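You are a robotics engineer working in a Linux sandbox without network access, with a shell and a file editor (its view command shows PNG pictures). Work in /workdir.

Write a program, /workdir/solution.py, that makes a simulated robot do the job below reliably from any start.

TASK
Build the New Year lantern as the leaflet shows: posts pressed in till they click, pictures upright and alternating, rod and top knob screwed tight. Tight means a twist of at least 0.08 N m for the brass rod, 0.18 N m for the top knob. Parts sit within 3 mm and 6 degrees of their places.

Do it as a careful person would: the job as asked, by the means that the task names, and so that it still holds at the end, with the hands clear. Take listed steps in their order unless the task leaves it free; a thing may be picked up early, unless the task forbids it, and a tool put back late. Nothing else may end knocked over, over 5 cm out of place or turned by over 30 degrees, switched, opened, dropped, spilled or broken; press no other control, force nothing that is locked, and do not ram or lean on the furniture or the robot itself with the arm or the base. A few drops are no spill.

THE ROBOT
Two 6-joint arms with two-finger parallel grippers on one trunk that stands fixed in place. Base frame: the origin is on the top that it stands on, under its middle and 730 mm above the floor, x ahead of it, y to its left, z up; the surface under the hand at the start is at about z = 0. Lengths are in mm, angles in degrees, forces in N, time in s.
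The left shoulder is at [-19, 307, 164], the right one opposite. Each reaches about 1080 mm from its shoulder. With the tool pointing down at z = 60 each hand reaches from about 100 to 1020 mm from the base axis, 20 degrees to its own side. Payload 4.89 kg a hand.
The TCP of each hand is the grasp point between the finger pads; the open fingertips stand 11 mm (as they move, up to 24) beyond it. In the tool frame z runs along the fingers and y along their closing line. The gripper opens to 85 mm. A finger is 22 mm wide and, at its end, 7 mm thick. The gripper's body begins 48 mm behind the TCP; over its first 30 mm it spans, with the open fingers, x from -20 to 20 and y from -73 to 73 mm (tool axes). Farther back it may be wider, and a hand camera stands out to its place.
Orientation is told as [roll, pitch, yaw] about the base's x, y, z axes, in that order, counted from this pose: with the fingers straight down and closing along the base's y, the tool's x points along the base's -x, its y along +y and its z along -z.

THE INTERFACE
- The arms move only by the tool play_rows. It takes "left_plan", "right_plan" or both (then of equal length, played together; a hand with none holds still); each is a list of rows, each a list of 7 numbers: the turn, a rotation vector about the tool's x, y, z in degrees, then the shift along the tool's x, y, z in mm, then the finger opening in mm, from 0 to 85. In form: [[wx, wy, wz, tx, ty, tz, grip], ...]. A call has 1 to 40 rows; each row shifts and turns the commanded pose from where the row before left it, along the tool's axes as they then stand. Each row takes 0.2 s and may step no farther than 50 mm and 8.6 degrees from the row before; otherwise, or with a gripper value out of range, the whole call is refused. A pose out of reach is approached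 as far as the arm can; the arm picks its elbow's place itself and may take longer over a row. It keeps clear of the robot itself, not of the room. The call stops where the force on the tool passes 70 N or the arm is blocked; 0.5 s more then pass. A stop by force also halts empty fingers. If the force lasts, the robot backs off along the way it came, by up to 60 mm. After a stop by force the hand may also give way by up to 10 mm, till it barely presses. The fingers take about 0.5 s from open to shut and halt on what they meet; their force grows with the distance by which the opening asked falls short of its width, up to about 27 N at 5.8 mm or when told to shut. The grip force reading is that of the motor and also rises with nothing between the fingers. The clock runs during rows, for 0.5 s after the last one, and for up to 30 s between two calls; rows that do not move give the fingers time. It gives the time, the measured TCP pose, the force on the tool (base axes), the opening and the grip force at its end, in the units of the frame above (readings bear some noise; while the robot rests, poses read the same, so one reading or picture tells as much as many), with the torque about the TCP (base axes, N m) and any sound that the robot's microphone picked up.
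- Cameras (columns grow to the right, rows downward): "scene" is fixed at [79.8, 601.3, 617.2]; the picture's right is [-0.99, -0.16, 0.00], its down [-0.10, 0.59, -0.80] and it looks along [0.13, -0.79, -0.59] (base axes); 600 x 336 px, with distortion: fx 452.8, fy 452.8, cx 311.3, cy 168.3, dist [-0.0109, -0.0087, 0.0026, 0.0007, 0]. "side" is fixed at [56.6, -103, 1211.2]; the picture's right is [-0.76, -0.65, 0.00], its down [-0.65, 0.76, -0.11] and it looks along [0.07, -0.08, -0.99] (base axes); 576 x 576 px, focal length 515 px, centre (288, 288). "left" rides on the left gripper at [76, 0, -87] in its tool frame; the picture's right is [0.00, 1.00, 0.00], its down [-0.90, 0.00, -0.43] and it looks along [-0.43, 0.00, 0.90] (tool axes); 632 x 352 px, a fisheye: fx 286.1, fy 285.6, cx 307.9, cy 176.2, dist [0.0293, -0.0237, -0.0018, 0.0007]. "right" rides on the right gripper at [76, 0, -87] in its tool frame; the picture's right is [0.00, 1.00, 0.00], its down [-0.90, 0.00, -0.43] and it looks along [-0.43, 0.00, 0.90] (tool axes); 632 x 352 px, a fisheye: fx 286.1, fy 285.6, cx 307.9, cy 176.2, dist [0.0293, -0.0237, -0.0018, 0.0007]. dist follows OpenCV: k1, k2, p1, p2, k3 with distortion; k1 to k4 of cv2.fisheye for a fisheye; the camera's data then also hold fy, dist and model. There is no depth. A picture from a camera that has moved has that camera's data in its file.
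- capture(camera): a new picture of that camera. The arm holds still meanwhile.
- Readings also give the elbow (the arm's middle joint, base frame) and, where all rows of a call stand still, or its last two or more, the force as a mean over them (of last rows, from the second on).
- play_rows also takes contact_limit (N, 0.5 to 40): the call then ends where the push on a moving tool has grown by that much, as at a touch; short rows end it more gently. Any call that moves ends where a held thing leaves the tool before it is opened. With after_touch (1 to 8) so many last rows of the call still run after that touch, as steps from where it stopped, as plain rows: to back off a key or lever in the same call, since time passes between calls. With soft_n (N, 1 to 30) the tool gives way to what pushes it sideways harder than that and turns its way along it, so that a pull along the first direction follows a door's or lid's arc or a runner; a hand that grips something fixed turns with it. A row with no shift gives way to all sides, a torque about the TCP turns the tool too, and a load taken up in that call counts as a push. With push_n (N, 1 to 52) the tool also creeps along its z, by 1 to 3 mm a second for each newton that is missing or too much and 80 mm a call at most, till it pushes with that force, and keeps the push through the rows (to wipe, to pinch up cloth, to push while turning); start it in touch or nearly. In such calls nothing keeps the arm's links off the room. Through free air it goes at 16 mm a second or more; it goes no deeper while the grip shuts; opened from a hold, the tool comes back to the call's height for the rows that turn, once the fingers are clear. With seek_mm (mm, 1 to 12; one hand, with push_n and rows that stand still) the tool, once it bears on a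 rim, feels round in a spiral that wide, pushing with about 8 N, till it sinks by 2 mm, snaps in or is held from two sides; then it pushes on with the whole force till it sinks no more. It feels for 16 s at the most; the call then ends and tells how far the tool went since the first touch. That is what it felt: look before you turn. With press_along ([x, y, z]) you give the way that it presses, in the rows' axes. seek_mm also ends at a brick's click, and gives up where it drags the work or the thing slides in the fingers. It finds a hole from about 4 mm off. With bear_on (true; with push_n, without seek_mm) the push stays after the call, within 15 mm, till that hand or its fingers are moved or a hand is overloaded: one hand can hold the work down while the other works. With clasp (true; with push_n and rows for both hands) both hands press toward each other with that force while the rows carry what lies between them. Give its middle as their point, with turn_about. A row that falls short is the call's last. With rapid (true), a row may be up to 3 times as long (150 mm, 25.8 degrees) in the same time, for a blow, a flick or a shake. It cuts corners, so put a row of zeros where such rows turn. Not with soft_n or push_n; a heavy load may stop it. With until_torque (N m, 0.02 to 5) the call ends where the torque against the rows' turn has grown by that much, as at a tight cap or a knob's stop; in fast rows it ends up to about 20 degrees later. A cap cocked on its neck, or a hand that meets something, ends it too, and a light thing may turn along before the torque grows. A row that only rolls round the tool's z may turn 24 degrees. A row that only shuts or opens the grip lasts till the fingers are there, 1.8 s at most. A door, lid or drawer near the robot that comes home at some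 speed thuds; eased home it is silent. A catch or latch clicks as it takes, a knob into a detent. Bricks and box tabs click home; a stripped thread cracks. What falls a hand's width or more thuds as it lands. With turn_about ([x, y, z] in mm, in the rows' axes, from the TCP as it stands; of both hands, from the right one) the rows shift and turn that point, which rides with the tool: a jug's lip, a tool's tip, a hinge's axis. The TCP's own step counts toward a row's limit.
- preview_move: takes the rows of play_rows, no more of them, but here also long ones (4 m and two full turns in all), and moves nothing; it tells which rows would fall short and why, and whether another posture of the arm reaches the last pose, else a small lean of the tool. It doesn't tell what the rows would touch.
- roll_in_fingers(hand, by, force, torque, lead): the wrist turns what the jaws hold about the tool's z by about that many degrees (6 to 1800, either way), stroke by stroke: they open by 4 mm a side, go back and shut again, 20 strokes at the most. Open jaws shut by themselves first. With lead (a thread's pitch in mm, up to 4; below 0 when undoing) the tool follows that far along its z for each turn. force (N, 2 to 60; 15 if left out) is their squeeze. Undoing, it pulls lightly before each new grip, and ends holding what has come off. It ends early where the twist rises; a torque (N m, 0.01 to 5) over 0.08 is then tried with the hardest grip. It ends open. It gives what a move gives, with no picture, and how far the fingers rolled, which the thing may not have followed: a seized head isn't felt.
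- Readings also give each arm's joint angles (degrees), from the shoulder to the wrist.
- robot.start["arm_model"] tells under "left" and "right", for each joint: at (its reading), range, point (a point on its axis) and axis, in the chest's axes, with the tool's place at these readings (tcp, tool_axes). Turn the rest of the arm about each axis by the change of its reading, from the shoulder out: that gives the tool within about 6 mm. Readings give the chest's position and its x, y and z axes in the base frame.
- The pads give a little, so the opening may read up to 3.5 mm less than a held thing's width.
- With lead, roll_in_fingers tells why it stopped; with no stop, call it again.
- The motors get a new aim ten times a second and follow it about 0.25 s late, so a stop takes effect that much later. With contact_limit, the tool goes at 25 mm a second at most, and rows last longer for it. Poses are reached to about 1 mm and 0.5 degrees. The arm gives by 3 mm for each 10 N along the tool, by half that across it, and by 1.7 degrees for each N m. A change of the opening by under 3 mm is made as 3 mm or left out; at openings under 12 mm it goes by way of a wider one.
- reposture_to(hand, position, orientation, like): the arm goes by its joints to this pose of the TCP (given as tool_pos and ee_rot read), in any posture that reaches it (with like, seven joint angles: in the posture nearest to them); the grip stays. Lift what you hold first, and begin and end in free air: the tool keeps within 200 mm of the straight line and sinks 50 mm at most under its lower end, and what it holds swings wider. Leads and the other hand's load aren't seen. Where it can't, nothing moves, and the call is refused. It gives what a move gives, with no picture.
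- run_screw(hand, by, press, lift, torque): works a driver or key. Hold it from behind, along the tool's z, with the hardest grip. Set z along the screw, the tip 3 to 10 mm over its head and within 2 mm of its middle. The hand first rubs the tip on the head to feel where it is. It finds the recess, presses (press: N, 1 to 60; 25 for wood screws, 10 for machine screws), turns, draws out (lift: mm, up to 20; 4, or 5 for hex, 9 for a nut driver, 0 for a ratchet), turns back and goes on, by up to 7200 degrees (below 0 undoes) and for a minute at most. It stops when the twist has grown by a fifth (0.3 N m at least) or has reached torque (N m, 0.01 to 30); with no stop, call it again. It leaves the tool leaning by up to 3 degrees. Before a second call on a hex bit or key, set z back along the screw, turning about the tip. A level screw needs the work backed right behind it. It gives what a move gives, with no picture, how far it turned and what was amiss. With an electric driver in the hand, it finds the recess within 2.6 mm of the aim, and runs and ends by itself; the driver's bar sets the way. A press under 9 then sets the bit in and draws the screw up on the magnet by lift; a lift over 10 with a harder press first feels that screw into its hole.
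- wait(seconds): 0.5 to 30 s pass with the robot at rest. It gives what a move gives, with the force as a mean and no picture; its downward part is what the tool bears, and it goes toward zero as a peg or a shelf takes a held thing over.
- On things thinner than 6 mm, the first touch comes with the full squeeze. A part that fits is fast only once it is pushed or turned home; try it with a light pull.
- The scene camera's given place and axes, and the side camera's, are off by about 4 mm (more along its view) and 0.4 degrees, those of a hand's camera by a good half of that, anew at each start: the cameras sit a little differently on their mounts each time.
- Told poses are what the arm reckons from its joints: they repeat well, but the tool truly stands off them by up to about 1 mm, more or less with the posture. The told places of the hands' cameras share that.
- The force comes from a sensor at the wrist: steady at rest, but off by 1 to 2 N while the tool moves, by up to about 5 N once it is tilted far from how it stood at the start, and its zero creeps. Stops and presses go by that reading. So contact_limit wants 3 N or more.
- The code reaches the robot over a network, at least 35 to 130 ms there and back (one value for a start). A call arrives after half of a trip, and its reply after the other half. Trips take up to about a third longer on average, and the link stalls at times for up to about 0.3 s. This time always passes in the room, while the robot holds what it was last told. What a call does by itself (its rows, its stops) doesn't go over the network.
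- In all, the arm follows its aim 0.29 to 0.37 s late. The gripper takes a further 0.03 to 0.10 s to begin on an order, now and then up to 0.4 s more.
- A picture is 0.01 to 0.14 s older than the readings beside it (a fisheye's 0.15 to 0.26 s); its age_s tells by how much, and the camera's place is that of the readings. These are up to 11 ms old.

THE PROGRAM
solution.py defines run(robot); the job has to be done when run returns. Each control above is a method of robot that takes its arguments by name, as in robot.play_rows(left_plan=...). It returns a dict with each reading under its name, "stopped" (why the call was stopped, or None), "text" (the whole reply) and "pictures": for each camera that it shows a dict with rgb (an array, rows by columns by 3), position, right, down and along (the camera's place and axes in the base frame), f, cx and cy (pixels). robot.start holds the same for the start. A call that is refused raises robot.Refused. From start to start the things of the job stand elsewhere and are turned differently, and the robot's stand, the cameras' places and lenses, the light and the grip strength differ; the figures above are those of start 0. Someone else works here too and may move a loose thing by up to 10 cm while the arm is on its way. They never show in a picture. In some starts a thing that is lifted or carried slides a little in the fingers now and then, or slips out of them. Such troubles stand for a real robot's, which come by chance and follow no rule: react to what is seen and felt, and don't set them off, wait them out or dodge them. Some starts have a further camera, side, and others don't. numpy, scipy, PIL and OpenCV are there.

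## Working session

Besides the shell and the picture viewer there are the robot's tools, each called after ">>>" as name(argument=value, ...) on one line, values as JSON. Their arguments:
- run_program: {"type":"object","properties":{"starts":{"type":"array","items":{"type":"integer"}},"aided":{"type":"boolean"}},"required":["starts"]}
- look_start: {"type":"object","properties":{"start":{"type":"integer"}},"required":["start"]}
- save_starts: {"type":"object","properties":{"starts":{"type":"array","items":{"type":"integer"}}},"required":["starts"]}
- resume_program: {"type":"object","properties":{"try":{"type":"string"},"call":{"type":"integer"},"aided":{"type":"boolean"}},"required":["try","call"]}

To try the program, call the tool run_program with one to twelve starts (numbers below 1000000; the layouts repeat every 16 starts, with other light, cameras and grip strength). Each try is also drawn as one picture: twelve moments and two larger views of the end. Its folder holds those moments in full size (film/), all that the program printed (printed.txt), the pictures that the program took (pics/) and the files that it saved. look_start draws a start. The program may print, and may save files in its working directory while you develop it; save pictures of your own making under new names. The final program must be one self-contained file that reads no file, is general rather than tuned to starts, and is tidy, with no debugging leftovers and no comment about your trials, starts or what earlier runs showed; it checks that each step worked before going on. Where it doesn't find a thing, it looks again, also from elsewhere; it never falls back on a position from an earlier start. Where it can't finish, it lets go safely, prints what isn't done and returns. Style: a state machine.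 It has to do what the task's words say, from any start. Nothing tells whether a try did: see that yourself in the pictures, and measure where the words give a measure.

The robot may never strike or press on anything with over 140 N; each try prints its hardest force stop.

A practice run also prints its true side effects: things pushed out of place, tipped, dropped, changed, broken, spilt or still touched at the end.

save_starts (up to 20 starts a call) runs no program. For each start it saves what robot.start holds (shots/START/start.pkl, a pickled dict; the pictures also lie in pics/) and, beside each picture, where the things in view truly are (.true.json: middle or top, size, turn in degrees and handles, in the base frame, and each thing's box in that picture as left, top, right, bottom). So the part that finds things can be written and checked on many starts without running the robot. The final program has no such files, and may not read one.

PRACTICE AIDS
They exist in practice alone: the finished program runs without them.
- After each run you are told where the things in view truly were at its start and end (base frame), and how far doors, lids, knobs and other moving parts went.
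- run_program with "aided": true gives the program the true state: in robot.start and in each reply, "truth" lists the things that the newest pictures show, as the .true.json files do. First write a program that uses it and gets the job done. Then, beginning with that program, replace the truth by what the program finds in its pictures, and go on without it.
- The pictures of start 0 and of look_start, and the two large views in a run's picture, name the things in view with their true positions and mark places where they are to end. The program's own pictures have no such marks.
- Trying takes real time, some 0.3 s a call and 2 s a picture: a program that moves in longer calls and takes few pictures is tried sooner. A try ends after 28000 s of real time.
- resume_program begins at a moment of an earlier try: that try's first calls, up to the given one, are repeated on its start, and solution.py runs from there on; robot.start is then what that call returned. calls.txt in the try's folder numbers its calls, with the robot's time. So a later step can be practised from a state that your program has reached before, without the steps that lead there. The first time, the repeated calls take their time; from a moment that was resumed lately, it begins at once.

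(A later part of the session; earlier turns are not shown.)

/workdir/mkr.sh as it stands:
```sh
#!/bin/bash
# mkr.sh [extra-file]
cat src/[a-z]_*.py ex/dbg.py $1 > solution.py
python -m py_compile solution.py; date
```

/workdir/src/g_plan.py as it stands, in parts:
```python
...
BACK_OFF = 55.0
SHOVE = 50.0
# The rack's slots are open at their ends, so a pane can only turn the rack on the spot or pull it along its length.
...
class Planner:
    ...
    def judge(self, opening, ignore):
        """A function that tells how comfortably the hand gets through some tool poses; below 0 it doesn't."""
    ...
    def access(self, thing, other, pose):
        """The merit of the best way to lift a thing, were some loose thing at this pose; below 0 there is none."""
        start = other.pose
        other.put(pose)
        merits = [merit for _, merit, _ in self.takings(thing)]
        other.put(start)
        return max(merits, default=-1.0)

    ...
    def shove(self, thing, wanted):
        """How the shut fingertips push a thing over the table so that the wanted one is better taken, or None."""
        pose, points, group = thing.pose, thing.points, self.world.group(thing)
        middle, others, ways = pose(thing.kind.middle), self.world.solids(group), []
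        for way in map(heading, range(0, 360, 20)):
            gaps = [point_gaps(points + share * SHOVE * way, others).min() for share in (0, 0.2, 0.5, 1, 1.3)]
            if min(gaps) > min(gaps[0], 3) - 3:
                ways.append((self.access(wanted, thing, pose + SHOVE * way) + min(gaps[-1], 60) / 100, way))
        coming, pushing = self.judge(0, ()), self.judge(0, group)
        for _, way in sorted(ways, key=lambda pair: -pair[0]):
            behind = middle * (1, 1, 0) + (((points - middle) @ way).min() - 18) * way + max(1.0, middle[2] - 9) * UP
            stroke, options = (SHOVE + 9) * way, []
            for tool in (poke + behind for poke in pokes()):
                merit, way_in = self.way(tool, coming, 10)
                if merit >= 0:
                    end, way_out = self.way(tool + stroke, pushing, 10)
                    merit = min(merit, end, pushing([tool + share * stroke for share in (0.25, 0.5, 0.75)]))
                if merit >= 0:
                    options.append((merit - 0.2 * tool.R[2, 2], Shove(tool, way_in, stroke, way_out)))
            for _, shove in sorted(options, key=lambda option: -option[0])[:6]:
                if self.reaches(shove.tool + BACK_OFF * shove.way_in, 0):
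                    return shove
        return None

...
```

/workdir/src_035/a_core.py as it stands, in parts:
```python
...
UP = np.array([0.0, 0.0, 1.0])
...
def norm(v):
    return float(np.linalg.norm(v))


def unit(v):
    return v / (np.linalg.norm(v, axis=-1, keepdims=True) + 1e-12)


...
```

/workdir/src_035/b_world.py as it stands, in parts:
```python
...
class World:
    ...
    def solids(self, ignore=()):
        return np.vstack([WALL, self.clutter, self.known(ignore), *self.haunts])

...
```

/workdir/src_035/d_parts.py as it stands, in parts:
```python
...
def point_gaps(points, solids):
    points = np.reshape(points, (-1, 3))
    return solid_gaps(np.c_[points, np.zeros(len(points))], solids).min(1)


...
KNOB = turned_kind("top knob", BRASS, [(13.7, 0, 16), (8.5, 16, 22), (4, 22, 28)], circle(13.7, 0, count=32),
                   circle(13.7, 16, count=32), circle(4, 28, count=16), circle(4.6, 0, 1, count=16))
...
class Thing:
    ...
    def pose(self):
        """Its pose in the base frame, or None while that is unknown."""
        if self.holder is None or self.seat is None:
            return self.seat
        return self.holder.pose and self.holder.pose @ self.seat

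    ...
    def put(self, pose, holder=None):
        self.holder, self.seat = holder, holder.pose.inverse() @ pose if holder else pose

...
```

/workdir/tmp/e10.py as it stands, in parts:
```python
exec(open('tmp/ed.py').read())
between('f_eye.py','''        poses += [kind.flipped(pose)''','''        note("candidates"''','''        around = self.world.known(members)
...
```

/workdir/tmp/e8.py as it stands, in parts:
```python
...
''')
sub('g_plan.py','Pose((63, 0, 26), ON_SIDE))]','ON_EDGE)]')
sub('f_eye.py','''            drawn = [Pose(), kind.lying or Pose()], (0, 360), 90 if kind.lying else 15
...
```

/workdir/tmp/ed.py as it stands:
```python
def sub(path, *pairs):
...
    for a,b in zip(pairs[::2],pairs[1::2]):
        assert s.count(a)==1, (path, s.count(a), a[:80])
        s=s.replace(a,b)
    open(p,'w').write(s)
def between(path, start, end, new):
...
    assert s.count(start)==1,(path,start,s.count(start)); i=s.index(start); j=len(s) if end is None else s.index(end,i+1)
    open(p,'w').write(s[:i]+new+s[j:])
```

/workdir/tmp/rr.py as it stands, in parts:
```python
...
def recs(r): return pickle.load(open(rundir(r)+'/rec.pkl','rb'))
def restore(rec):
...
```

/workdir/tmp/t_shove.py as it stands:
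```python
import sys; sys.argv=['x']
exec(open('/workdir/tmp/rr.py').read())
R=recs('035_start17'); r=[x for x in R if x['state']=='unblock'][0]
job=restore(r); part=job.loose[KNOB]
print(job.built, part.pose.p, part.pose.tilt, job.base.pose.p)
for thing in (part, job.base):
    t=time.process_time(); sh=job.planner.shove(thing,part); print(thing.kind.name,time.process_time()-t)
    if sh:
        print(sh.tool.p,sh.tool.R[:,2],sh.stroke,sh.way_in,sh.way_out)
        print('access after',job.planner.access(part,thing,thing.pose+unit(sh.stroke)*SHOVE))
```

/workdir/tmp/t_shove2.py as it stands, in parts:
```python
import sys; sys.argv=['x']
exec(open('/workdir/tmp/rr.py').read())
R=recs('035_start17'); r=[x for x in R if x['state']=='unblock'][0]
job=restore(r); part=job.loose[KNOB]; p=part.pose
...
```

```bash
cd /workdir && python - <<'E'
exec(open('tmp/ed.py').read())
between('g_plan.py','''        middle, others, ways = pose(thing.kind.middle)''','''            for tool in (poke + behind''','''        middle, others, pushes = pose(thing.kind.middle), self.world.solids(group), []
        for way, length in itertools.product(map(heading, range(0, 360, 20)), SHOVES):
            gaps = [point_gaps(points + along * way, others).min() for along in np.arange(0, length + 16, 10)]
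            if min(gaps) > min(gaps[0], 3) - 3:
                gain = self.access(wanted, thing, pose + length * way) + min(gaps[-1], 60) / 100 - length / 200
                pushes.append((gain, way, length))
        coming, pushing = self.judge(0, ()), self.judge(0, group)
        for _, way, length in sorted(pushes, key=lambda push: -push[0]):
            behind = middle * (1, 1, 0) + (((points - middle) @ way).min() - 18) * way + max(1.0, middle[2] - 9) * UP
            stroke, options = (length + 9) * way, []
''')
sub('g_plan.py','SHOVE = 50.0','SHOVES = (45, 85, 125)')
E
sed -n 252,280p src/g_plan.py; sed -i 's/unit(sh.stroke)\*SHOVE/unit(sh.stroke)*(norm(sh.stroke)-9)/' tmp/t_shove.py; python tmp/t_shove.py; cat tmp/ed.py
```

```text
                return move
        return None

    def shove(self, thing, wanted):
        """How the shut fingertips push a thing over the table so that the wanted one is better taken, or None."""
        pose, points, group = thing.pose, thing.points, self.world.group(thing)
        middle, others, pushes = pose(thing.kind.middle), self.world.solids(group), []
        for way, length in itertools.product(map(heading, range(0, 360, 20)), SHOVES):
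            gaps = [point_gaps(points + along * way, others).min() for along in np.arange(0, length + 16, 10)]
            if min(gaps) > min(gaps[0], 3) - 3:
                gain = self.access(wanted, thing, pose + length * way) + min(gaps[-1], 60) / 100 - length / 200
                pushes.append((gain, way, length))
        coming, pushing = self.judge(0, ()), self.judge(0, group)
        for _, way, length in sorted(pushes, key=lambda push: -push[0]):
            behind = middle * (1, 1, 0) + (((points - middle) @ way).min() - 18) * way + max(1.0, middle[2] - 9) * UP
            stroke, options = (length + 9) * way, []
            for tool in (poke + behind for poke in pokes()):
                merit, way_in = self.way(tool, coming, 10)
                if merit >= 0:
                    end, way_out = self.way(tool + stroke, pushing, 10)
                    merit = min(merit, end, pushing([tool + share * stroke for share in (0.25, 0.5, 0.75)]))
                if merit >= 0:
                    options.append((merit - 0.2 * tool.R[2, 2], Shove(tool, way_in, stroke, way_out)))
            for _, shove in sorted(options, key=lambda option: -option[0])[:6]:
                if self.reaches(shove.tool + BACK_OFF * shove.way_in, 0):
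                    return shove
        return None

    def tow(self, holder, handles, lack, table_edge, ignore=()):
18 [ 291.83847849 -358.68473358   13.7       ] 90.0 [ 418.01338651 -360.6043159     0.        ]
top knob 3.9868889279999995
[ 329.97246486 -399.14621969   28.335699  ] [ 0.          0.8480481  -0.52991926] [-41.36639993  34.71053092   0.        ] [-0.         -0.8480481   0.52991926] [-0.         -0.8480481   0.52991926]
access after -1.0
base 2.3492665859999997
[ 398.56939194 -238.20943255   33.16098337] [-7.87187789e-17 -6.42787610e-01 -7.66044443e-01] [  9.37700159 -53.17961866   0.        ] [0. 0. 1.] [0. 0. 1.]
access after -1.0
def sub(path, *pairs):
    p='/workdir/'+('' if '/' in path else 'src/')+path; s=open(p).read()
    for a,b in zip(pairs[::2],pairs[1::2]):
        assert s.count(a)==1, (path, s.count(a), a[:80])
        s=s.replace(a,b)
    open(p,'w').write(s)
def between(path, start, end, new):
    p='/workdir/'+('' if '/' in path else 'src/')+path; s=open(p).read()
    assert s.count(start)==1,(path,start,s.count(start)); i=s.index(start); j=len(s) if end is None else s.index(end,i+1)
    open(p,'w').write(s[:i]+new+s[j:])
```

```bash
cd /workdir && cat > tmp/t_shove.py <<'E'
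import sys; sys.argv=['x']
exec(open('/workdir/tmp/rr.py').read())
R=recs('035_start17'); r=[x for x in R if x['state']=='unblock'][0]
job=restore(r); part=job.loose[KNOB]
for k in range(6):
    sh=job.planner.shove(part,part)
    if not sh: print('none'); break
    part.put(part.pose+unit(sh.stroke)*(norm(sh.stroke)-9))
    a=job.planner.access(part,part,part.pose); print(np.round(sh.stroke),np.round(part.pose.p),a)
    if a>=0: break
E
python tmp/t_shove.py
```

```text
[-41.  35.   0.] [ 257. -330.   14.] -1.0
[16. 93.  0.] [ 272. -246.   14.] 1.3
```

```bash
cd /workdir && ./mkr.sh && for i in 3 4 5 6; do tail -n 1 tmp/snap$i.log | cut -c1-250; done
```

```text
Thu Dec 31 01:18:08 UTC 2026
3 cpu 103 robot 702 calls 239 rack[16. 10.] PARK:base>table12 (place_base 75s) base[139. 120.] ro13 li13 sh6 po12 po12 po13 po13 po13 po12 cr11 bl12 bl12 bl12 ba13 ba13 ba12 ro13 ja13 to13
4 cpu 57 robot 691 calls 240 PARK:base>table11 (place_base 25s) base[167. 120.] ro12 li13 sh13 po12 po12 po13 po13 po13 po12 cr12 bl13 bl13 bl12 ba13 ba13 ba12 ro13 ja13 PARK:top >table11 to13
```

>>> run_program(starts=[19,20,25,32,33,35,36,37,38,39,40,41], aided=true)

```text
start 19: the program ran to its end; ended at 1307 s after 409 calls; force stops 0; side effects: none; picture: runs/036_start19/film.png
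truly, at the start (base frame, mm): lantern base middle [264.0, -413.0, 19.0], turned -171.0 degrees; light ring middle [339.0, -870.0, 10.0], turned -13.0 degrees; shade tube middle [49.0, -107.0, 35.0], turned -117.0 degrees; lantern crown middle [433.0, -149.0, 5.0], turned -24.0 degrees; blossom pane middle [189.0, -69.0, 69.0], turned 12.0 degrees; blossom pane middle [196.0, -104.0, 69.0], turned 12.0 degrees; blossom pane middle [204.0, -139.0, 69.0], turned 12.0 degrees; bamboo pane middle [212.0, -175.0, 69.0], turned 12.0 degrees; bamboo pane middle [219.0, -210.0, 69.0], turned 12.0 degrees; bamboo pane middle [227.0, -245.0, 69.0], turned 12.0 degrees; lantern roof middle [427.0, -689.0, 28.0], turned -89.0 degrees; jade ring middle [200.0, -860.0, 5.0], turned 71.0 degrees; brass rod middle [195.0, -745.0, 92.0], turned 157.0 degrees; lantern post middle [224.0, -624.0, 69.0], turned 157.0 degrees; lantern post middle [208.0, -661.0, 69.0], turned 157.0 degrees; lantern post middle [192.0, -698.0, 69.0], turned 157.0 degrees
truly, at the end (base frame, mm): lantern base middle [422.0, -360.0, 19.0], turned 68.0 degrees; light ring middle [421.0, -361.0, 36.0], turned -20.0 degrees; shade tube middle [421.0, -360.0, 71.0], turned -79.0 degrees; lantern crown middle [421.0, -361.0, 121.0], turned -172.0 degrees; blossom pane middle [429.0, -420.0, 77.0], turned 8.0 degrees; blossom pane middle [469.0, -323.0, 77.0], turned -52.0 degrees; blossom pane middle [365.0, -338.0, 77.0], turned 68.0 degrees; bamboo pane middle [413.0, -301.0, 77.0], turned 8.0 degrees; bamboo pane middle [374.0, -397.0, 77.0], turned -52.0 degrees; bamboo pane middle [478.0, -383.0, 77.0], turned 67.0 degrees; lantern roof middle [421.0, -360.0, 154.0], turned -173.0 degrees; jade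 ring middle [421.0, -360.0, 187.0], turned 60.0 degrees; brass rod middle [422.0, -360.0, 114.0], turned 172.0 degrees; lantern post middle [395.0, -425.0, 74.0], turned 128.0 degrees; lantern post middle [491.0, -351.0, 74.0], turned 82.0 degrees; lantern post middle [352.0, -370.0, 74.0], turned 83.0 degrees
Trouble: the rod is not where it was.
The lantern is built.

start 20: the program ran to its end; ended at 1842 s after 543 calls; force stops 0; side effects: none; picture: runs/036_start20/film.png
truly, at the start (base frame, mm): lantern base middle [254.0, -370.0, 19.0], turned 79.0 degrees; light ring middle [229.0, -815.0, 10.0], turned -167.0 degrees; shade tube middle [67.0, -286.0, 35.0], turned 54.0 degrees; lantern crown middle [374.0, -108.0, 5.0], turned 176.0 degrees; blossom pane middle [218.0, -34.0, 69.0], turned 1.0 degrees; blossom pane middle [219.0, -70.0, 69.0], turned 1.0 degrees; blossom pane middle [219.0, -106.0, 69.0], turned 1.0 degrees; bamboo pane middle [220.0, -142.0, 69.0], turned 1.0 degrees; bamboo pane middle [221.0, -178.0, 69.0], turned 1.0 degrees; bamboo pane middle [221.0, -214.0, 69.0], turned 1.0 degrees; lantern roof middle [420.0, -605.0, 28.0], turned -90.0 degrees; jade ring middle [353.0, -762.0, 5.0], turned 73.0 degrees; brass rod middle [256.0, -644.0, 92.0], turned -178.0 degrees; lantern post middle [229.0, -523.0, 69.0], turned -178.0 degrees; lantern post middle [231.0, -563.0, 69.0], turned -178.0 degrees; lantern post middle [232.0, -603.0, 69.0], turned -178.0 degrees
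truly, at the end (base frame, mm): lantern base middle [408.0, -302.0, 19.0], turned -108.0 degrees; light ring middle [408.0, -302.0, 36.0], turned 102.0 degrees; shade tube middle [407.0, -303.0, 71.0], turned -99.0 degrees; lantern crown middle [408.0, -302.0, 121.0], turned -167.0 degrees; blossom pane middle [395.0, -243.0, 77.0], turned 12.0 degrees; blossom pane middle [364.0, -343.0, 77.0], turned -48.0 degrees; blossom pane middle [466.0, -320.0, 77.0], turned 72.0 degrees; bamboo pane middle [422.0, -361.0, 77.0], turned 12.0 degrees; bamboo pane middle [453.0, -261.0, 77.0], turned -47.0 degrees; bamboo pane middle [351.0, -283.0, 77.0], turned 73.0 degrees; lantern roof middle [408.0, -302.0, 154.0], turned -168.0 degrees; jade ring middle [408.0, -302.0, 187.0], turned 65.0 degrees; brass rod middle [408.0, -302.0, 114.0], turned -169.0 degrees; lantern post middle [387.0, -369.0, 74.0], turned 99.0 degrees; lantern post middle [477.0, -287.0, 74.0], turned 87.0 degrees; lantern post middle [361.0, -250.0, 74.0], turned 105.0 degrees
Trouble: the base slipped out of the fingers.
Trouble: the crown slipped out of the fingers.
Trouble: the bamboo pane does not seem to sit in its place.
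Trouble: the bamboo pane slipped out of the fingers.
The lantern is built.

start 25: the program ran to its end; ended at 1341 s after 399 calls; force stops 0; side effects: none; picture: runs/036_start25/film.png
truly, at the start (base frame, mm): lantern base middle [254.0, -373.0, 19.0], turned -163.0 degrees; light ring middle [316.0, -803.0, 10.0], turned 137.0 degrees; shade tube middle [61.0, -204.0, 35.0], turned 80.0 degrees; lantern crown middle [466.0, -4.0, 5.0], turned -95.0 degrees; blossom pane middle [205.0, -4.0, 69.0], turned 5.0 degrees; blossom pane middle [208.0, -40.0, 69.0], turned 5.0 degrees; blossom pane middle [211.0, -76.0, 69.0], turned 5.0 degrees; bamboo pane middle [214.0, -112.0, 69.0], turned 5.0 degrees; bamboo pane middle [217.0, -148.0, 69.0], turned 5.0 degrees; bamboo pane middle [220.0, -183.0, 69.0], turned 5.0 degrees; lantern roof middle [407.0, -606.0, 28.0], turned -87.0 degrees; jade ring middle [221.0, -773.0, 5.0], turned 74.0 degrees; brass rod middle [233.0, -692.0, 92.0], turned 178.0 degrees; lantern post middle [215.0, -569.0, 69.0], turned 178.0 degrees; lantern post middle [214.0, -609.0, 69.0], turned 178.0 degrees; lantern post middle [213.0, -649.0, 69.0], turned 178.0 degrees
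truly, at the end (base frame, mm): lantern base middle [420.0, -359.0, 19.0], turned 17.0 degrees; light ring middle [420.0, -360.0, 36.0], turned -117.0 degrees; shade tube middle [421.0, -360.0, 71.0], turned -158.0 degrees; lantern crown middle [420.0, -359.0, 121.0], turned 77.0 degrees; blossom pane middle [402.0, -301.0, 77.0], turned 17.0 degrees; blossom pane middle [378.0, -403.0, 77.0], turned -44.0 degrees; blossom pane middle [479.0, -373.0, 77.0], turned -103.0 degrees; bamboo pane middle [438.0, -417.0, 77.0], turned 17.0 degrees; bamboo pane middle [462.0, -315.0, 77.0], turned -43.0 degrees; bamboo pane middle [361.0, -345.0, 77.0], turned 76.0 degrees; lantern roof middle [420.0, -360.0, 154.0], turned -163.0 degrees; jade ring middle [421.0, -360.0, 187.0], turned 55.0 degrees; brass rod middle [420.0, -359.0, 114.0], turned 176.0 degrees; lantern post middle [487.0, -339.0, 74.0], turned 151.0 degrees; lantern post middle [404.0, -427.0, 74.0], turned 61.0 degrees; lantern post middle [353.0, -380.0, 74.0], turned 90.0 degrees
The lantern is built.

start 32: the program ran to its end; ended at 1446 s after 433 calls; force stops 0; side effects: none; picture: runs/036_start32/film.png
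truly, at the start (base frame, mm): lantern base middle [122.0, -184.0, 19.0], turned -47.0 degrees; light ring middle [448.0, -590.0, 10.0], turned -169.0 degrees; shade tube middle [398.0, 117.0, 35.0], turned -174.0 degrees; lantern crown middle [388.0, -148.0, 5.0], turned -35.0 degrees; blossom pane middle [166.0, 166.0, 69.0], turned 34.0 degrees; blossom pane middle [186.0, 136.0, 69.0], turned 34.0 degrees; blossom pane middle [207.0, 106.0, 69.0], turned 34.0 degrees; bamboo pane middle [227.0, 77.0, 69.0], turned 34.0 degrees; bamboo pane middle [248.0, 47.0, 69.0], turned 34.0 degrees; bamboo pane middle [268.0, 17.0, 69.0], turned 34.0 degrees; lantern roof middle [417.0, -399.0, 28.0], turned -89.0 degrees; jade ring middle [210.0, -594.0, 5.0], turned -27.0 degrees; brass rod middle [247.0, -509.0, 92.0], turned 172.0 degrees; lantern post middle [242.0, -385.0, 69.0], turned 172.0 degrees; lantern post middle [237.0, -425.0, 69.0], turned 172.0 degrees; lantern post middle [231.0, -464.0, 69.0], turned 172.0 degrees
truly, at the end (base frame, mm): lantern base middle [601.0, -528.0, 19.0], turned 72.0 degrees; light ring middle [600.0, -528.0, 36.0], turned 158.0 degrees; shade tube middle [601.0, -528.0, 71.0], turned 48.0 degrees; lantern crown middle [601.0, -528.0, 121.0], turned 132.0 degrees; blossom pane middle [543.0, -510.0, 77.0], turned -108.0 degrees; blossom pane middle [646.0, -487.0, 77.0], turned 132.0 degrees; blossom pane middle [614.0, -588.0, 77.0], turned 12.0 degrees; bamboo pane middle [555.0, -569.0, 77.0], turned -48.0 degrees; bamboo pane middle [659.0, -546.0, 77.0], turned -108.0 degrees; bamboo pane middle [588.0, -469.0, 77.0], turned 12.0 degrees; lantern roof middle [601.0, -528.0, 154.0], turned -168.0 degrees; jade ring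 middle [601.0, -528.0, 187.0], turned -135.0 degrees; brass rod middle [601.0, -528.0, 114.0], turned 147.0 degrees; lantern post middle [669.0, -513.0, 74.0], turned -93.0 degrees; lantern post middle [622.0, -461.0, 74.0], turned 13.0 degrees; lantern post middle [648.0, -580.0, 74.0], turned 133.0 degrees
The lantern is built.

start 33: the program ran to its end; ended at 1630 s after 519 calls; force stops 0; side effects: none; picture: runs/036_start33/film.png
truly, at the start (base frame, mm): lantern base middle [378.0, -373.0, 19.0], turned 102.0 degrees; light ring middle [361.0, -788.0, 10.0], turned -98.0 degrees; shade tube middle [191.0, -41.0, 35.0], turned 0.0 degrees; lantern crown middle [405.0, 0.0, 5.0], turned -49.0 degrees; blossom pane middle [150.0, -109.0, 69.0], turned 1.0 degrees; blossom pane middle [150.0, -145.0, 69.0], turned 1.0 degrees; blossom pane middle [151.0, -181.0, 69.0], turned 1.0 degrees; bamboo pane middle [151.0, -217.0, 69.0], turned 1.0 degrees; bamboo pane middle [153.0, -251.0, 69.0], turned 1.0 degrees; bamboo pane middle [236.0, -290.0, 29.0], turned -180.0 degrees; lantern roof middle [428.0, -627.0, 28.0], turned -89.0 degrees; jade ring middle [112.0, -766.0, 5.0], turned -8.0 degrees; brass rod middle [172.0, -697.0, 92.0], turned 168.0 degrees; lantern post middle [174.0, -573.0, 69.0], turned 168.0 degrees; lantern post middle [166.0, -612.0, 69.0], turned 168.0 degrees; lantern post middle [158.0, -652.0, 69.0], turned 168.0 degrees
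truly, at the end (base frame, mm): lantern base middle [420.0, -359.0, 19.0], turned 40.0 degrees; light ring middle [419.0, -359.0, 36.0], turned -13.0 degrees; shade tube middle [419.0, -359.0, 71.0], turned -65.0 degrees; lantern crown middle [420.0, -359.0, 121.0], turned 101.0 degrees; blossom pane middle [399.0, -416.0, 77.0], turned 160.0 degrees; blossom pane middle [380.0, -313.0, 77.0], turned 40.0 degrees; blossom pane middle [479.0, -348.0, 77.0], turned 101.0 degrees; bamboo pane middle [460.0, -405.0, 77.0], turned 41.0 degrees; bamboo pane middle [360.0, -371.0, 77.0], turned -79.0 degrees; bamboo pane middle [440.0, -302.0, 77.0], turned 161.0 degrees; lantern roof middle [420.0, -359.0, 154.0], turned -140.0 degrees; jade ring middle [420.0, -359.0, 187.0], turned -13.0 degrees; brass rod middle [420.0, -359.0, 114.0], turned 173.0 degrees; lantern post middle [486.0, -383.0, 74.0], turned 69.0 degrees; lantern post middle [354.0, -336.0, 74.0], turned 116.0 degrees; lantern post middle [432.0, -428.0, 74.0], turned 86.0 degrees
Trouble: the rack is not where it was.
The rack was not found.
Trouble: the blossom pane slipped out of the fingers.
Trouble: the bamboo pane is not where it was.
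The lantern is built.

start 35: the program ran to its end; ended at 1322 s after 393 calls; force stops 0; side effects: none; picture: runs/036_start35/film.png
truly, at the start (base frame, mm): lantern base middle [264.0, -413.0, 19.0], turned -171.0 degrees; light ring middle [339.0, -870.0, 10.0], turned -13.0 degrees; shade tube middle [49.0, -107.0, 35.0], turned -117.0 degrees; lantern crown middle [433.0, -149.0, 5.0], turned -24.0 degrees; blossom pane middle [189.0, -69.0, 69.0], turned 12.0 degrees; blossom pane middle [196.0, -104.0, 69.0], turned 12.0 degrees; blossom pane middle [204.0, -139.0, 69.0], turned 12.0 degrees; bamboo pane middle [212.0, -174.0, 69.0], turned 12.0 degrees; bamboo pane middle [219.0, -210.0, 69.0], turned 12.0 degrees; bamboo pane middle [227.0, -245.0, 69.0], turned 12.0 degrees; lantern roof middle [427.0, -689.0, 28.0], turned -89.0 degrees; jade ring middle [200.0, -860.0, 5.0], turned 71.0 degrees; brass rod middle [195.0, -745.0, 92.0], turned 157.0 degrees; lantern post middle [224.0, -624.0, 69.0], turned 157.0 degrees; lantern post middle [208.0, -661.0, 69.0], turned 157.0 degrees; lantern post middle [192.0, -698.0, 69.0], turned 157.0 degrees
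truly, at the end (base frame, mm): lantern base middle [415.0, -358.0, 19.0], turned 7.0 degrees; light ring middle [414.0, -359.0, 36.0], turned -95.0 degrees; shade tube middle [414.0, -359.0, 71.0], turned -49.0 degrees; lantern crown middle [415.0, -359.0, 121.0], turned -173.0 degrees; blossom pane middle [407.0, -298.0, 77.0], turned 7.0 degrees; blossom pane middle [366.0, -395.0, 77.0], turned -53.0 degrees; blossom pane middle [471.0, -382.0, 77.0], turned -113.0 degrees; bamboo pane middle [423.0, -419.0, 77.0], turned 7.0 degrees; bamboo pane middle [463.0, -322.0, 77.0], turned -53.0 degrees; bamboo pane middle [358.0, -335.0, 77.0], turned 67.0 degrees; lantern roof middle [415.0, -359.0, 154.0], turned -173.0 degrees; jade ring middle [414.0, -359.0, 187.0], turned 59.0 degrees; brass rod middle [415.0, -358.0, 114.0], turned -177.0 degrees; lantern post middle [388.0, -423.0, 74.0], turned 127.0 degrees; lantern post middle [484.0, -349.0, 74.0], turned 82.0 degrees; lantern post middle [345.0, -367.0, 74.0], turned 79.0 degrees
Trouble: something is in the way.
The lantern is built.

start 36: the program ran to its end; ended at 1333 s after 391 calls; force stops 0; side effects: none; picture: runs/036_start36/film.png
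truly, at the start (base frame, mm): lantern base middle [254.0, -370.0, 19.0], turned 79.0 degrees; light ring middle [229.0, -815.0, 10.0], turned -167.0 degrees; shade tube middle [67.0, -286.0, 35.0], turned 54.0 degrees; lantern crown middle [374.0, -108.0, 5.0], turned 176.0 degrees; blossom pane middle [218.0, -34.0, 69.0], turned 1.0 degrees; blossom pane middle [219.0, -70.0, 69.0], turned 1.0 degrees; blossom pane middle [219.0, -106.0, 69.0], turned 1.0 degrees; bamboo pane middle [220.0, -142.0, 69.0], turned 1.0 degrees; bamboo pane middle [221.0, -178.0, 69.0], turned 1.0 degrees; bamboo pane middle [221.0, -214.0, 69.0], turned 1.0 degrees; lantern roof middle [420.0, -605.0, 28.0], turned -90.0 degrees; jade ring middle [353.0, -762.0, 5.0], turned 73.0 degrees; brass rod middle [256.0, -644.0, 92.0], turned -178.0 degrees; lantern post middle [230.0, -523.0, 69.0], turned -178.0 degrees; lantern post middle [231.0, -563.0, 69.0], turned -178.0 degrees; lantern post middle [232.0, -603.0, 69.0], turned -178.0 degrees
truly, at the end (base frame, mm): lantern base middle [408.0, -313.0, 19.0], turned -106.0 degrees; light ring middle [407.0, -313.0, 36.0], turned 103.0 degrees; shade tube middle [407.0, -313.0, 71.0], turned -96.0 degrees; lantern crown middle [408.0, -313.0, 121.0], turned 14.0 degrees; blossom pane middle [393.0, -254.0, 77.0], turned 14.0 degrees; blossom pane middle [365.0, -355.0, 77.0], turned -45.0 degrees; blossom pane middle [466.0, -329.0, 77.0], turned 74.0 degrees; bamboo pane middle [424.0, -372.0, 77.0], turned 14.0 degrees; bamboo pane middle [451.0, -271.0, 77.0], turned -46.0 degrees; bamboo pane middle [350.0, -296.0, 77.0], turned 74.0 degrees; lantern roof middle [407.0, -313.0, 154.0], turned -166.0 degrees; jade ring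 middle [408.0, -313.0, 187.0], turned 66.0 degrees; brass rod middle [408.0, -313.0, 114.0], turned -170.0 degrees; lantern post middle [389.0, -380.0, 74.0], turned 89.0 degrees; lantern post middle [476.0, -295.0, 74.0], turned 89.0 degrees; lantern post middle [340.0, -330.0, 74.0], turned 90.0 degrees
The lantern is built.

start 37: the program ran to its end; ended at 1561 s after 484 calls; force stops 0; side effects: none; picture: runs/036_start37/film.png
truly, at the start (base frame, mm): lantern base middle [294.0, -530.0, 19.0], turned -10.0 degrees; light ring middle [229.0, -952.0, 10.0], turned -7.0 degrees; shade tube middle [69.0, -171.0, 35.0], turned -102.0 degrees; lantern crown middle [507.0, -210.0, 5.0], turned -42.0 degrees; blossom pane middle [231.0, -151.0, 69.0], turned -5.0 degrees; blossom pane middle [227.0, -187.0, 69.0], turned -5.0 degrees; blossom pane middle [224.0, -223.0, 69.0], turned -5.0 degrees; bamboo pane middle [221.0, -259.0, 69.0], turned -5.0 degrees; bamboo pane middle [217.0, -295.0, 69.0], turned -5.0 degrees; bamboo pane middle [214.0, -331.0, 69.0], turned -5.0 degrees; lantern roof middle [391.0, -758.0, 28.0], turned -96.0 degrees; jade ring middle [478.0, -942.0, 5.0], turned 12.0 degrees; brass rod middle [150.0, -810.0, 92.0], turned -179.0 degrees; lantern post middle [127.0, -688.0, 69.0], turned -179.0 degrees; lantern post middle [128.0, -728.0, 69.0], turned -179.0 degrees; lantern post middle [128.0, -768.0, 69.0], turned -179.0 degrees
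truly, at the end (base frame, mm): lantern base middle [406.0, -528.0, 19.0], turned 160.0 degrees; light ring middle [406.0, -528.0, 36.0], turned 108.0 degrees; shade tube middle [405.0, -528.0, 71.0], turned 177.0 degrees; lantern crown middle [405.0, -528.0, 121.0], turned 160.0 degrees; blossom pane middle [366.0, -482.0, 77.0], turned -140.0 degrees; blossom pane middle [385.0, -586.0, 77.0], turned -20.0 degrees; blossom pane middle [465.0, -518.0, 77.0], turned 100.0 degrees; bamboo pane middle [426.0, -471.0, 77.0], turned -20.0 degrees; bamboo pane middle [346.0, -539.0, 77.0], turned -80.0 degrees; bamboo pane middle [445.0, -575.0, 77.0], turned 40.0 degrees; lantern roof middle [406.0, -527.0, 154.0], turned 160.0 degrees; jade ring middle [406.0, -528.0, 187.0], turned -22.0 degrees; brass rod middle [406.0, -528.0, 114.0], turned 141.0 degrees; lantern post middle [352.0, -573.0, 74.0], turned 87.0 degrees; lantern post middle [340.0, -505.0, 74.0], turned 54.0 degrees; lantern post middle [418.0, -597.0, 74.0], turned 41.0 degrees
Trouble: the base is not between the fingers.
Trouble: the crown slipped out of the fingers.
Trouble: the top knob has not been seen.
The lantern is built.

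start 38: the program ran to its end; ended at 1760 s after 495 calls; force stops 0; side effects: none; picture: runs/036_start38/film.png
truly, at the start (base frame, mm): lantern base middle [308.0, -433.0, 19.0], turned 6.0 degrees; light ring middle [159.0, -917.0, 10.0], turned -95.0 degrees; shade tube middle [21.0, -292.0, 35.0], turned -141.0 degrees; lantern crown middle [421.0, -212.0, 5.0], turned 93.0 degrees; blossom pane middle [225.0, -130.0, 69.0], turned 0.0 degrees; blossom pane middle [225.0, -166.0, 69.0], turned 0.0 degrees; blossom pane middle [225.0, -202.0, 69.0], turned 0.0 degrees; bamboo pane middle [225.0, -238.0, 69.0], turned 0.0 degrees; bamboo pane middle [225.0, -274.0, 69.0], turned 0.0 degrees; bamboo pane middle [225.0, -310.0, 69.0], turned 0.0 degrees; lantern roof middle [428.0, -677.0, 28.0], turned -90.0 degrees; jade ring middle [495.0, -816.0, 5.0], turned -88.0 degrees; brass rod middle [266.0, -750.0, 92.0], turned -163.0 degrees; lantern post middle [210.0, -640.0, 69.0], turned -163.0 degrees; lantern post middle [221.0, -678.0, 69.0], turned -163.0 degrees; lantern post middle [233.0, -717.0, 69.0], turned -163.0 degrees
truly, at the end (base frame, mm): lantern base middle [341.0, -407.0, 19.0], turned -112.0 degrees; light ring middle [340.0, -407.0, 36.0], turned 65.0 degrees; shade tube middle [339.0, -407.0, 71.0], turned -149.0 degrees; lantern crown middle [341.0, -406.0, 121.0], turned 8.0 degrees; blossom pane middle [389.0, -369.0, 77.0], turned -53.0 degrees; blossom pane middle [349.0, -467.0, 77.0], turned 7.0 degrees; blossom pane middle [285.0, -383.0, 77.0], turned -113.0 degrees; bamboo pane middle [333.0, -346.0, 77.0], turned 7.0 degrees; bamboo pane middle [293.0, -444.0, 77.0], turned -52.0 degrees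; bamboo pane middle [397.0, -429.0, 77.0], turned -113.0 degrees; lantern roof middle [341.0, -406.0, 154.0], turned -172.0 degrees; jade ring middle [340.0, -406.0, 187.0], turned 45.0 degrees; brass rod middle [341.0, -407.0, 114.0], turned 144.0 degrees; lantern post middle [272.0, -416.0, 74.0], turned 149.0 degrees; lantern post middle [368.0, -342.0, 74.0], turned 98.0 degrees; lantern post middle [298.0, -351.0, 74.0], turned 68.0 degrees
Trouble: the base is not where it was.
Trouble: the shade tube slipped out of the fingers.
Trouble: the post is not where it was.
Trouble: the crown slipped out of the fingers.
Trouble: the top knob cannot be taken as it seems to lie.
Trouble: the top knob cannot be taken as it seems to lie.
Trouble: the top knob cannot be taken as it seems to lie.
Trouble: the top knob cannot be taken as it seems to lie.
Trouble: the top knob cannot be taken as it seems to lie.
Trouble: the top knob cannot be taken as it seems to lie.
Trouble: the top knob cannot be taken as it seems to lie.
Trouble: the top knob cannot be taken as it seems to lie.
Trouble: the top knob cannot be taken as it seems to lie.
Trouble: the top knob cannot be taken as it seems to lie.
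Trouble: the top knob cannot be taken as it seems to lie.
Trouble: the top knob cannot be taken as it seems to lie.
Trouble: the top knob cannot be taken as it seems to lie.
Not done: the top knob is not in place.

start 39: the program ran to its end; ended at 1640 s after 517 calls; force stops 0; side effects: none; picture: runs/036_start39/film.png
truly, at the start (base frame, mm): lantern base middle [162.0, -169.0, 19.0], turned 20.0 degrees; light ring middle [112.0, -548.0, 10.0], turned -140.0 degrees; shade tube middle [131.0, 196.0, 35.0], turned 132.0 degrees; lantern crown middle [420.0, -114.0, 5.0], turned 174.0 degrees; blossom pane middle [306.0, 193.0, 69.0], turned -10.0 degrees; blossom pane middle [299.0, 158.0, 69.0], turned -10.0 degrees; blossom pane middle [293.0, 122.0, 69.0], turned -10.0 degrees; bamboo pane middle [286.0, 87.0, 69.0], turned -10.0 degrees; bamboo pane middle [280.0, 51.0, 69.0], turned -10.0 degrees; bamboo pane middle [273.0, 16.0, 69.0], turned -10.0 degrees; lantern roof middle [434.0, -348.0, 28.0], turned -84.0 degrees; jade ring middle [32.0, -313.0, 5.0], turned -100.0 degrees; brass rod middle [240.0, -452.0, 92.0], turned -179.0 degrees; lantern post middle [215.0, -330.0, 69.0], turned -179.0 degrees; lantern post middle [216.0, -370.0, 69.0], turned -179.0 degrees; lantern post middle [217.0, -410.0, 69.0], turned -179.0 degrees
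truly, at the end (base frame, mm): lantern base middle [543.0, -525.0, 19.0], turned -48.0 degrees; light ring middle [543.0, -524.0, 36.0], turned -75.0 degrees; shade tube middle [542.0, -524.0, 71.0], turned 40.0 degrees; lantern crown middle [543.0, -525.0, 121.0], turned -108.0 degrees; blossom pane middle [498.0, -566.0, 77.0], turned -48.0 degrees; blossom pane middle [530.0, -465.0, 77.0], turned 12.0 degrees; blossom pane middle [601.0, -543.0, 77.0], turned -108.0 degrees; bamboo pane middle [589.0, -484.0, 77.0], turned -48.0 degrees; bamboo pane middle [557.0, -585.0, 77.0], turned 12.0 degrees; bamboo pane middle [485.0, -507.0, 77.0], turned -107.0 degrees; lantern roof middle [543.0, -525.0, 154.0], turned -167.0 degrees; jade ring middle [542.0, -525.0, 187.0], turned 51.0 degrees; brass rod middle [543.0, -525.0, 114.0], turned 167.0 degrees; lantern post middle [611.0, -510.0, 74.0], turned 73.0 degrees; lantern post middle [522.0, -592.0, 74.0], turned 53.0 degrees; lantern post middle [564.0, -458.0, 74.0], turned 90.0 degrees
Trouble: the arm did not get through.
Trouble: the light ring slipped out of the fingers.
Trouble: something is in the way.
Trouble: something is in the way.
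Trouble: the jade ring is not where it was.
Trouble: the jade ring slipped out of the fingers.
The lantern is built.

start 40: the program ran to its end; ended at 1398 s after 397 calls; force stops 0; side effects: none; picture: runs/036_start40/film.png
truly, at the start (base frame, mm): lantern base middle [372.0, -363.0, 19.0], turned -1.0 degrees; light ring middle [45.0, -744.0, 10.0], turned -96.0 degrees; shade tube middle [335.0, -204.0, 35.0], turned 126.0 degrees; lantern crown middle [391.0, -24.0, 5.0], turned -69.0 degrees; blossom pane middle [58.0, -113.0, 69.0], turned 35.0 degrees; blossom pane middle [79.0, -142.0, 69.0], turned 35.0 degrees; blossom pane middle [100.0, -171.0, 69.0], turned 35.0 degrees; bamboo pane middle [121.0, -201.0, 69.0], turned 35.0 degrees; bamboo pane middle [143.0, -227.0, 69.0], turned 35.0 degrees; bamboo pane middle [163.0, -259.0, 69.0], turned 35.0 degrees; lantern roof middle [380.0, -657.0, 28.0], turned -83.0 degrees; jade ring middle [393.0, -830.0, 5.0], turned 62.0 degrees; brass rod middle [192.0, -656.0, 92.0], turned 169.0 degrees; lantern post middle [193.0, -532.0, 69.0], turned 169.0 degrees; lantern post middle [186.0, -572.0, 69.0], turned 169.0 degrees; lantern post middle [178.0, -611.0, 69.0], turned 169.0 degrees
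truly, at the end (base frame, mm): lantern base middle [405.0, -327.0, 19.0], turned 1.0 degrees; light ring middle [405.0, -327.0, 36.0], turned -170.0 degrees; shade tube middle [405.0, -327.0, 71.0], turned -9.0 degrees; lantern crown middle [391.0, -24.0, 5.0], turned -69.0 degrees; blossom pane middle [64.0, -102.0, 69.0], turned 36.0 degrees; blossom pane middle [85.0, -131.0, 69.0], turned 36.0 degrees; blossom pane middle [108.0, -161.0, 69.0], turned 36.0 degrees; bamboo pane middle [128.0, -189.0, 69.0], turned 36.0 degrees; bamboo pane middle [153.0, -219.0, 69.0], turned 36.0 degrees; bamboo pane middle [171.0, -247.0, 69.0], turned 36.0 degrees; lantern roof middle [380.0, -657.0, 28.0], turned -83.0 degrees; jade ring middle [393.0, -830.0, 5.0], turned 62.0 degrees; brass rod middle [405.0, -327.0, 114.0], turned -170.0 degrees; lantern post middle [193.0, -532.0, 69.0], turned 169.0 degrees; lantern post middle [185.0, -572.0, 69.0], turned 169.0 degrees; lantern post middle [371.0, -388.0, 74.0], turned 107.0 degrees
Trouble: the post slipped out of the fingers.
Trouble: the post is not where it was.
Trouble: the post slipped out of the fingers.
Trouble: the post did not click.
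Not done: the post is not in place; the crown is not in place; the blossom pane is not in place; the bamboo pane is not in place; the roof is not in place; the jade ring is not in place; the top knob is not in place.

start 41: the program ran to its end; ended at 1275 s after 383 calls; force stops 0; side effects: none; picture: runs/036_start41/film.png
truly, at the start (base frame, mm): lantern base middle [254.0, -374.0, 19.0], turned -164.0 degrees; light ring middle [315.0, -803.0, 10.0], turned 137.0 degrees; shade tube middle [61.0, -204.0, 35.0], turned 80.0 degrees; lantern crown middle [466.0, -4.0, 5.0], turned -95.0 degrees; blossom pane middle [205.0, -4.0, 69.0], turned 5.0 degrees; blossom pane middle [208.0, -40.0, 69.0], turned 5.0 degrees; blossom pane middle [211.0, -76.0, 69.0], turned 5.0 degrees; bamboo pane middle [214.0, -112.0, 69.0], turned 5.0 degrees; bamboo pane middle [217.0, -148.0, 69.0], turned 5.0 degrees; bamboo pane middle [220.0, -184.0, 69.0], turned 5.0 degrees; lantern roof middle [407.0, -606.0, 28.0], turned -87.0 degrees; jade ring middle [221.0, -773.0, 5.0], turned 74.0 degrees; brass rod middle [233.0, -692.0, 92.0], turned 178.0 degrees; lantern post middle [215.0, -569.0, 69.0], turned 178.0 degrees; lantern post middle [213.0, -609.0, 69.0], turned 178.0 degrees; lantern post middle [212.0, -649.0, 69.0], turned 178.0 degrees
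truly, at the end (base frame, mm): lantern base middle [393.0, -276.0, 19.0], turned 16.0 degrees; light ring middle [393.0, -277.0, 36.0], turned -118.0 degrees; shade tube middle [394.0, -278.0, 71.0], turned -174.0 degrees; lantern crown middle [394.0, -276.0, 121.0], turned 76.0 degrees; blossom pane middle [376.0, -218.0, 77.0], turned 16.0 degrees; blossom pane middle [350.0, -320.0, 77.0], turned -44.0 degrees; blossom pane middle [452.0, -291.0, 77.0], turned 76.0 degrees; bamboo pane middle [409.0, -335.0, 77.0], turned 16.0 degrees; bamboo pane middle [435.0, -233.0, 77.0], turned -44.0 degrees; bamboo pane middle [334.0, -262.0, 77.0], turned 76.0 degrees; lantern roof middle [393.0, -277.0, 154.0], turned -164.0 degrees; jade ring middle [393.0, -276.0, 187.0], turned 73.0 degrees; brass rod middle [393.0, -276.0, 114.0], turned -170.0 degrees; lantern post middle [376.0, -344.0, 74.0], turned -165.0 degrees; lantern post middle [460.0, -257.0, 74.0], turned 91.0 degrees; lantern post middle [410.0, -208.0, 74.0], turned 122.0 degrees
The lantern is built.
```

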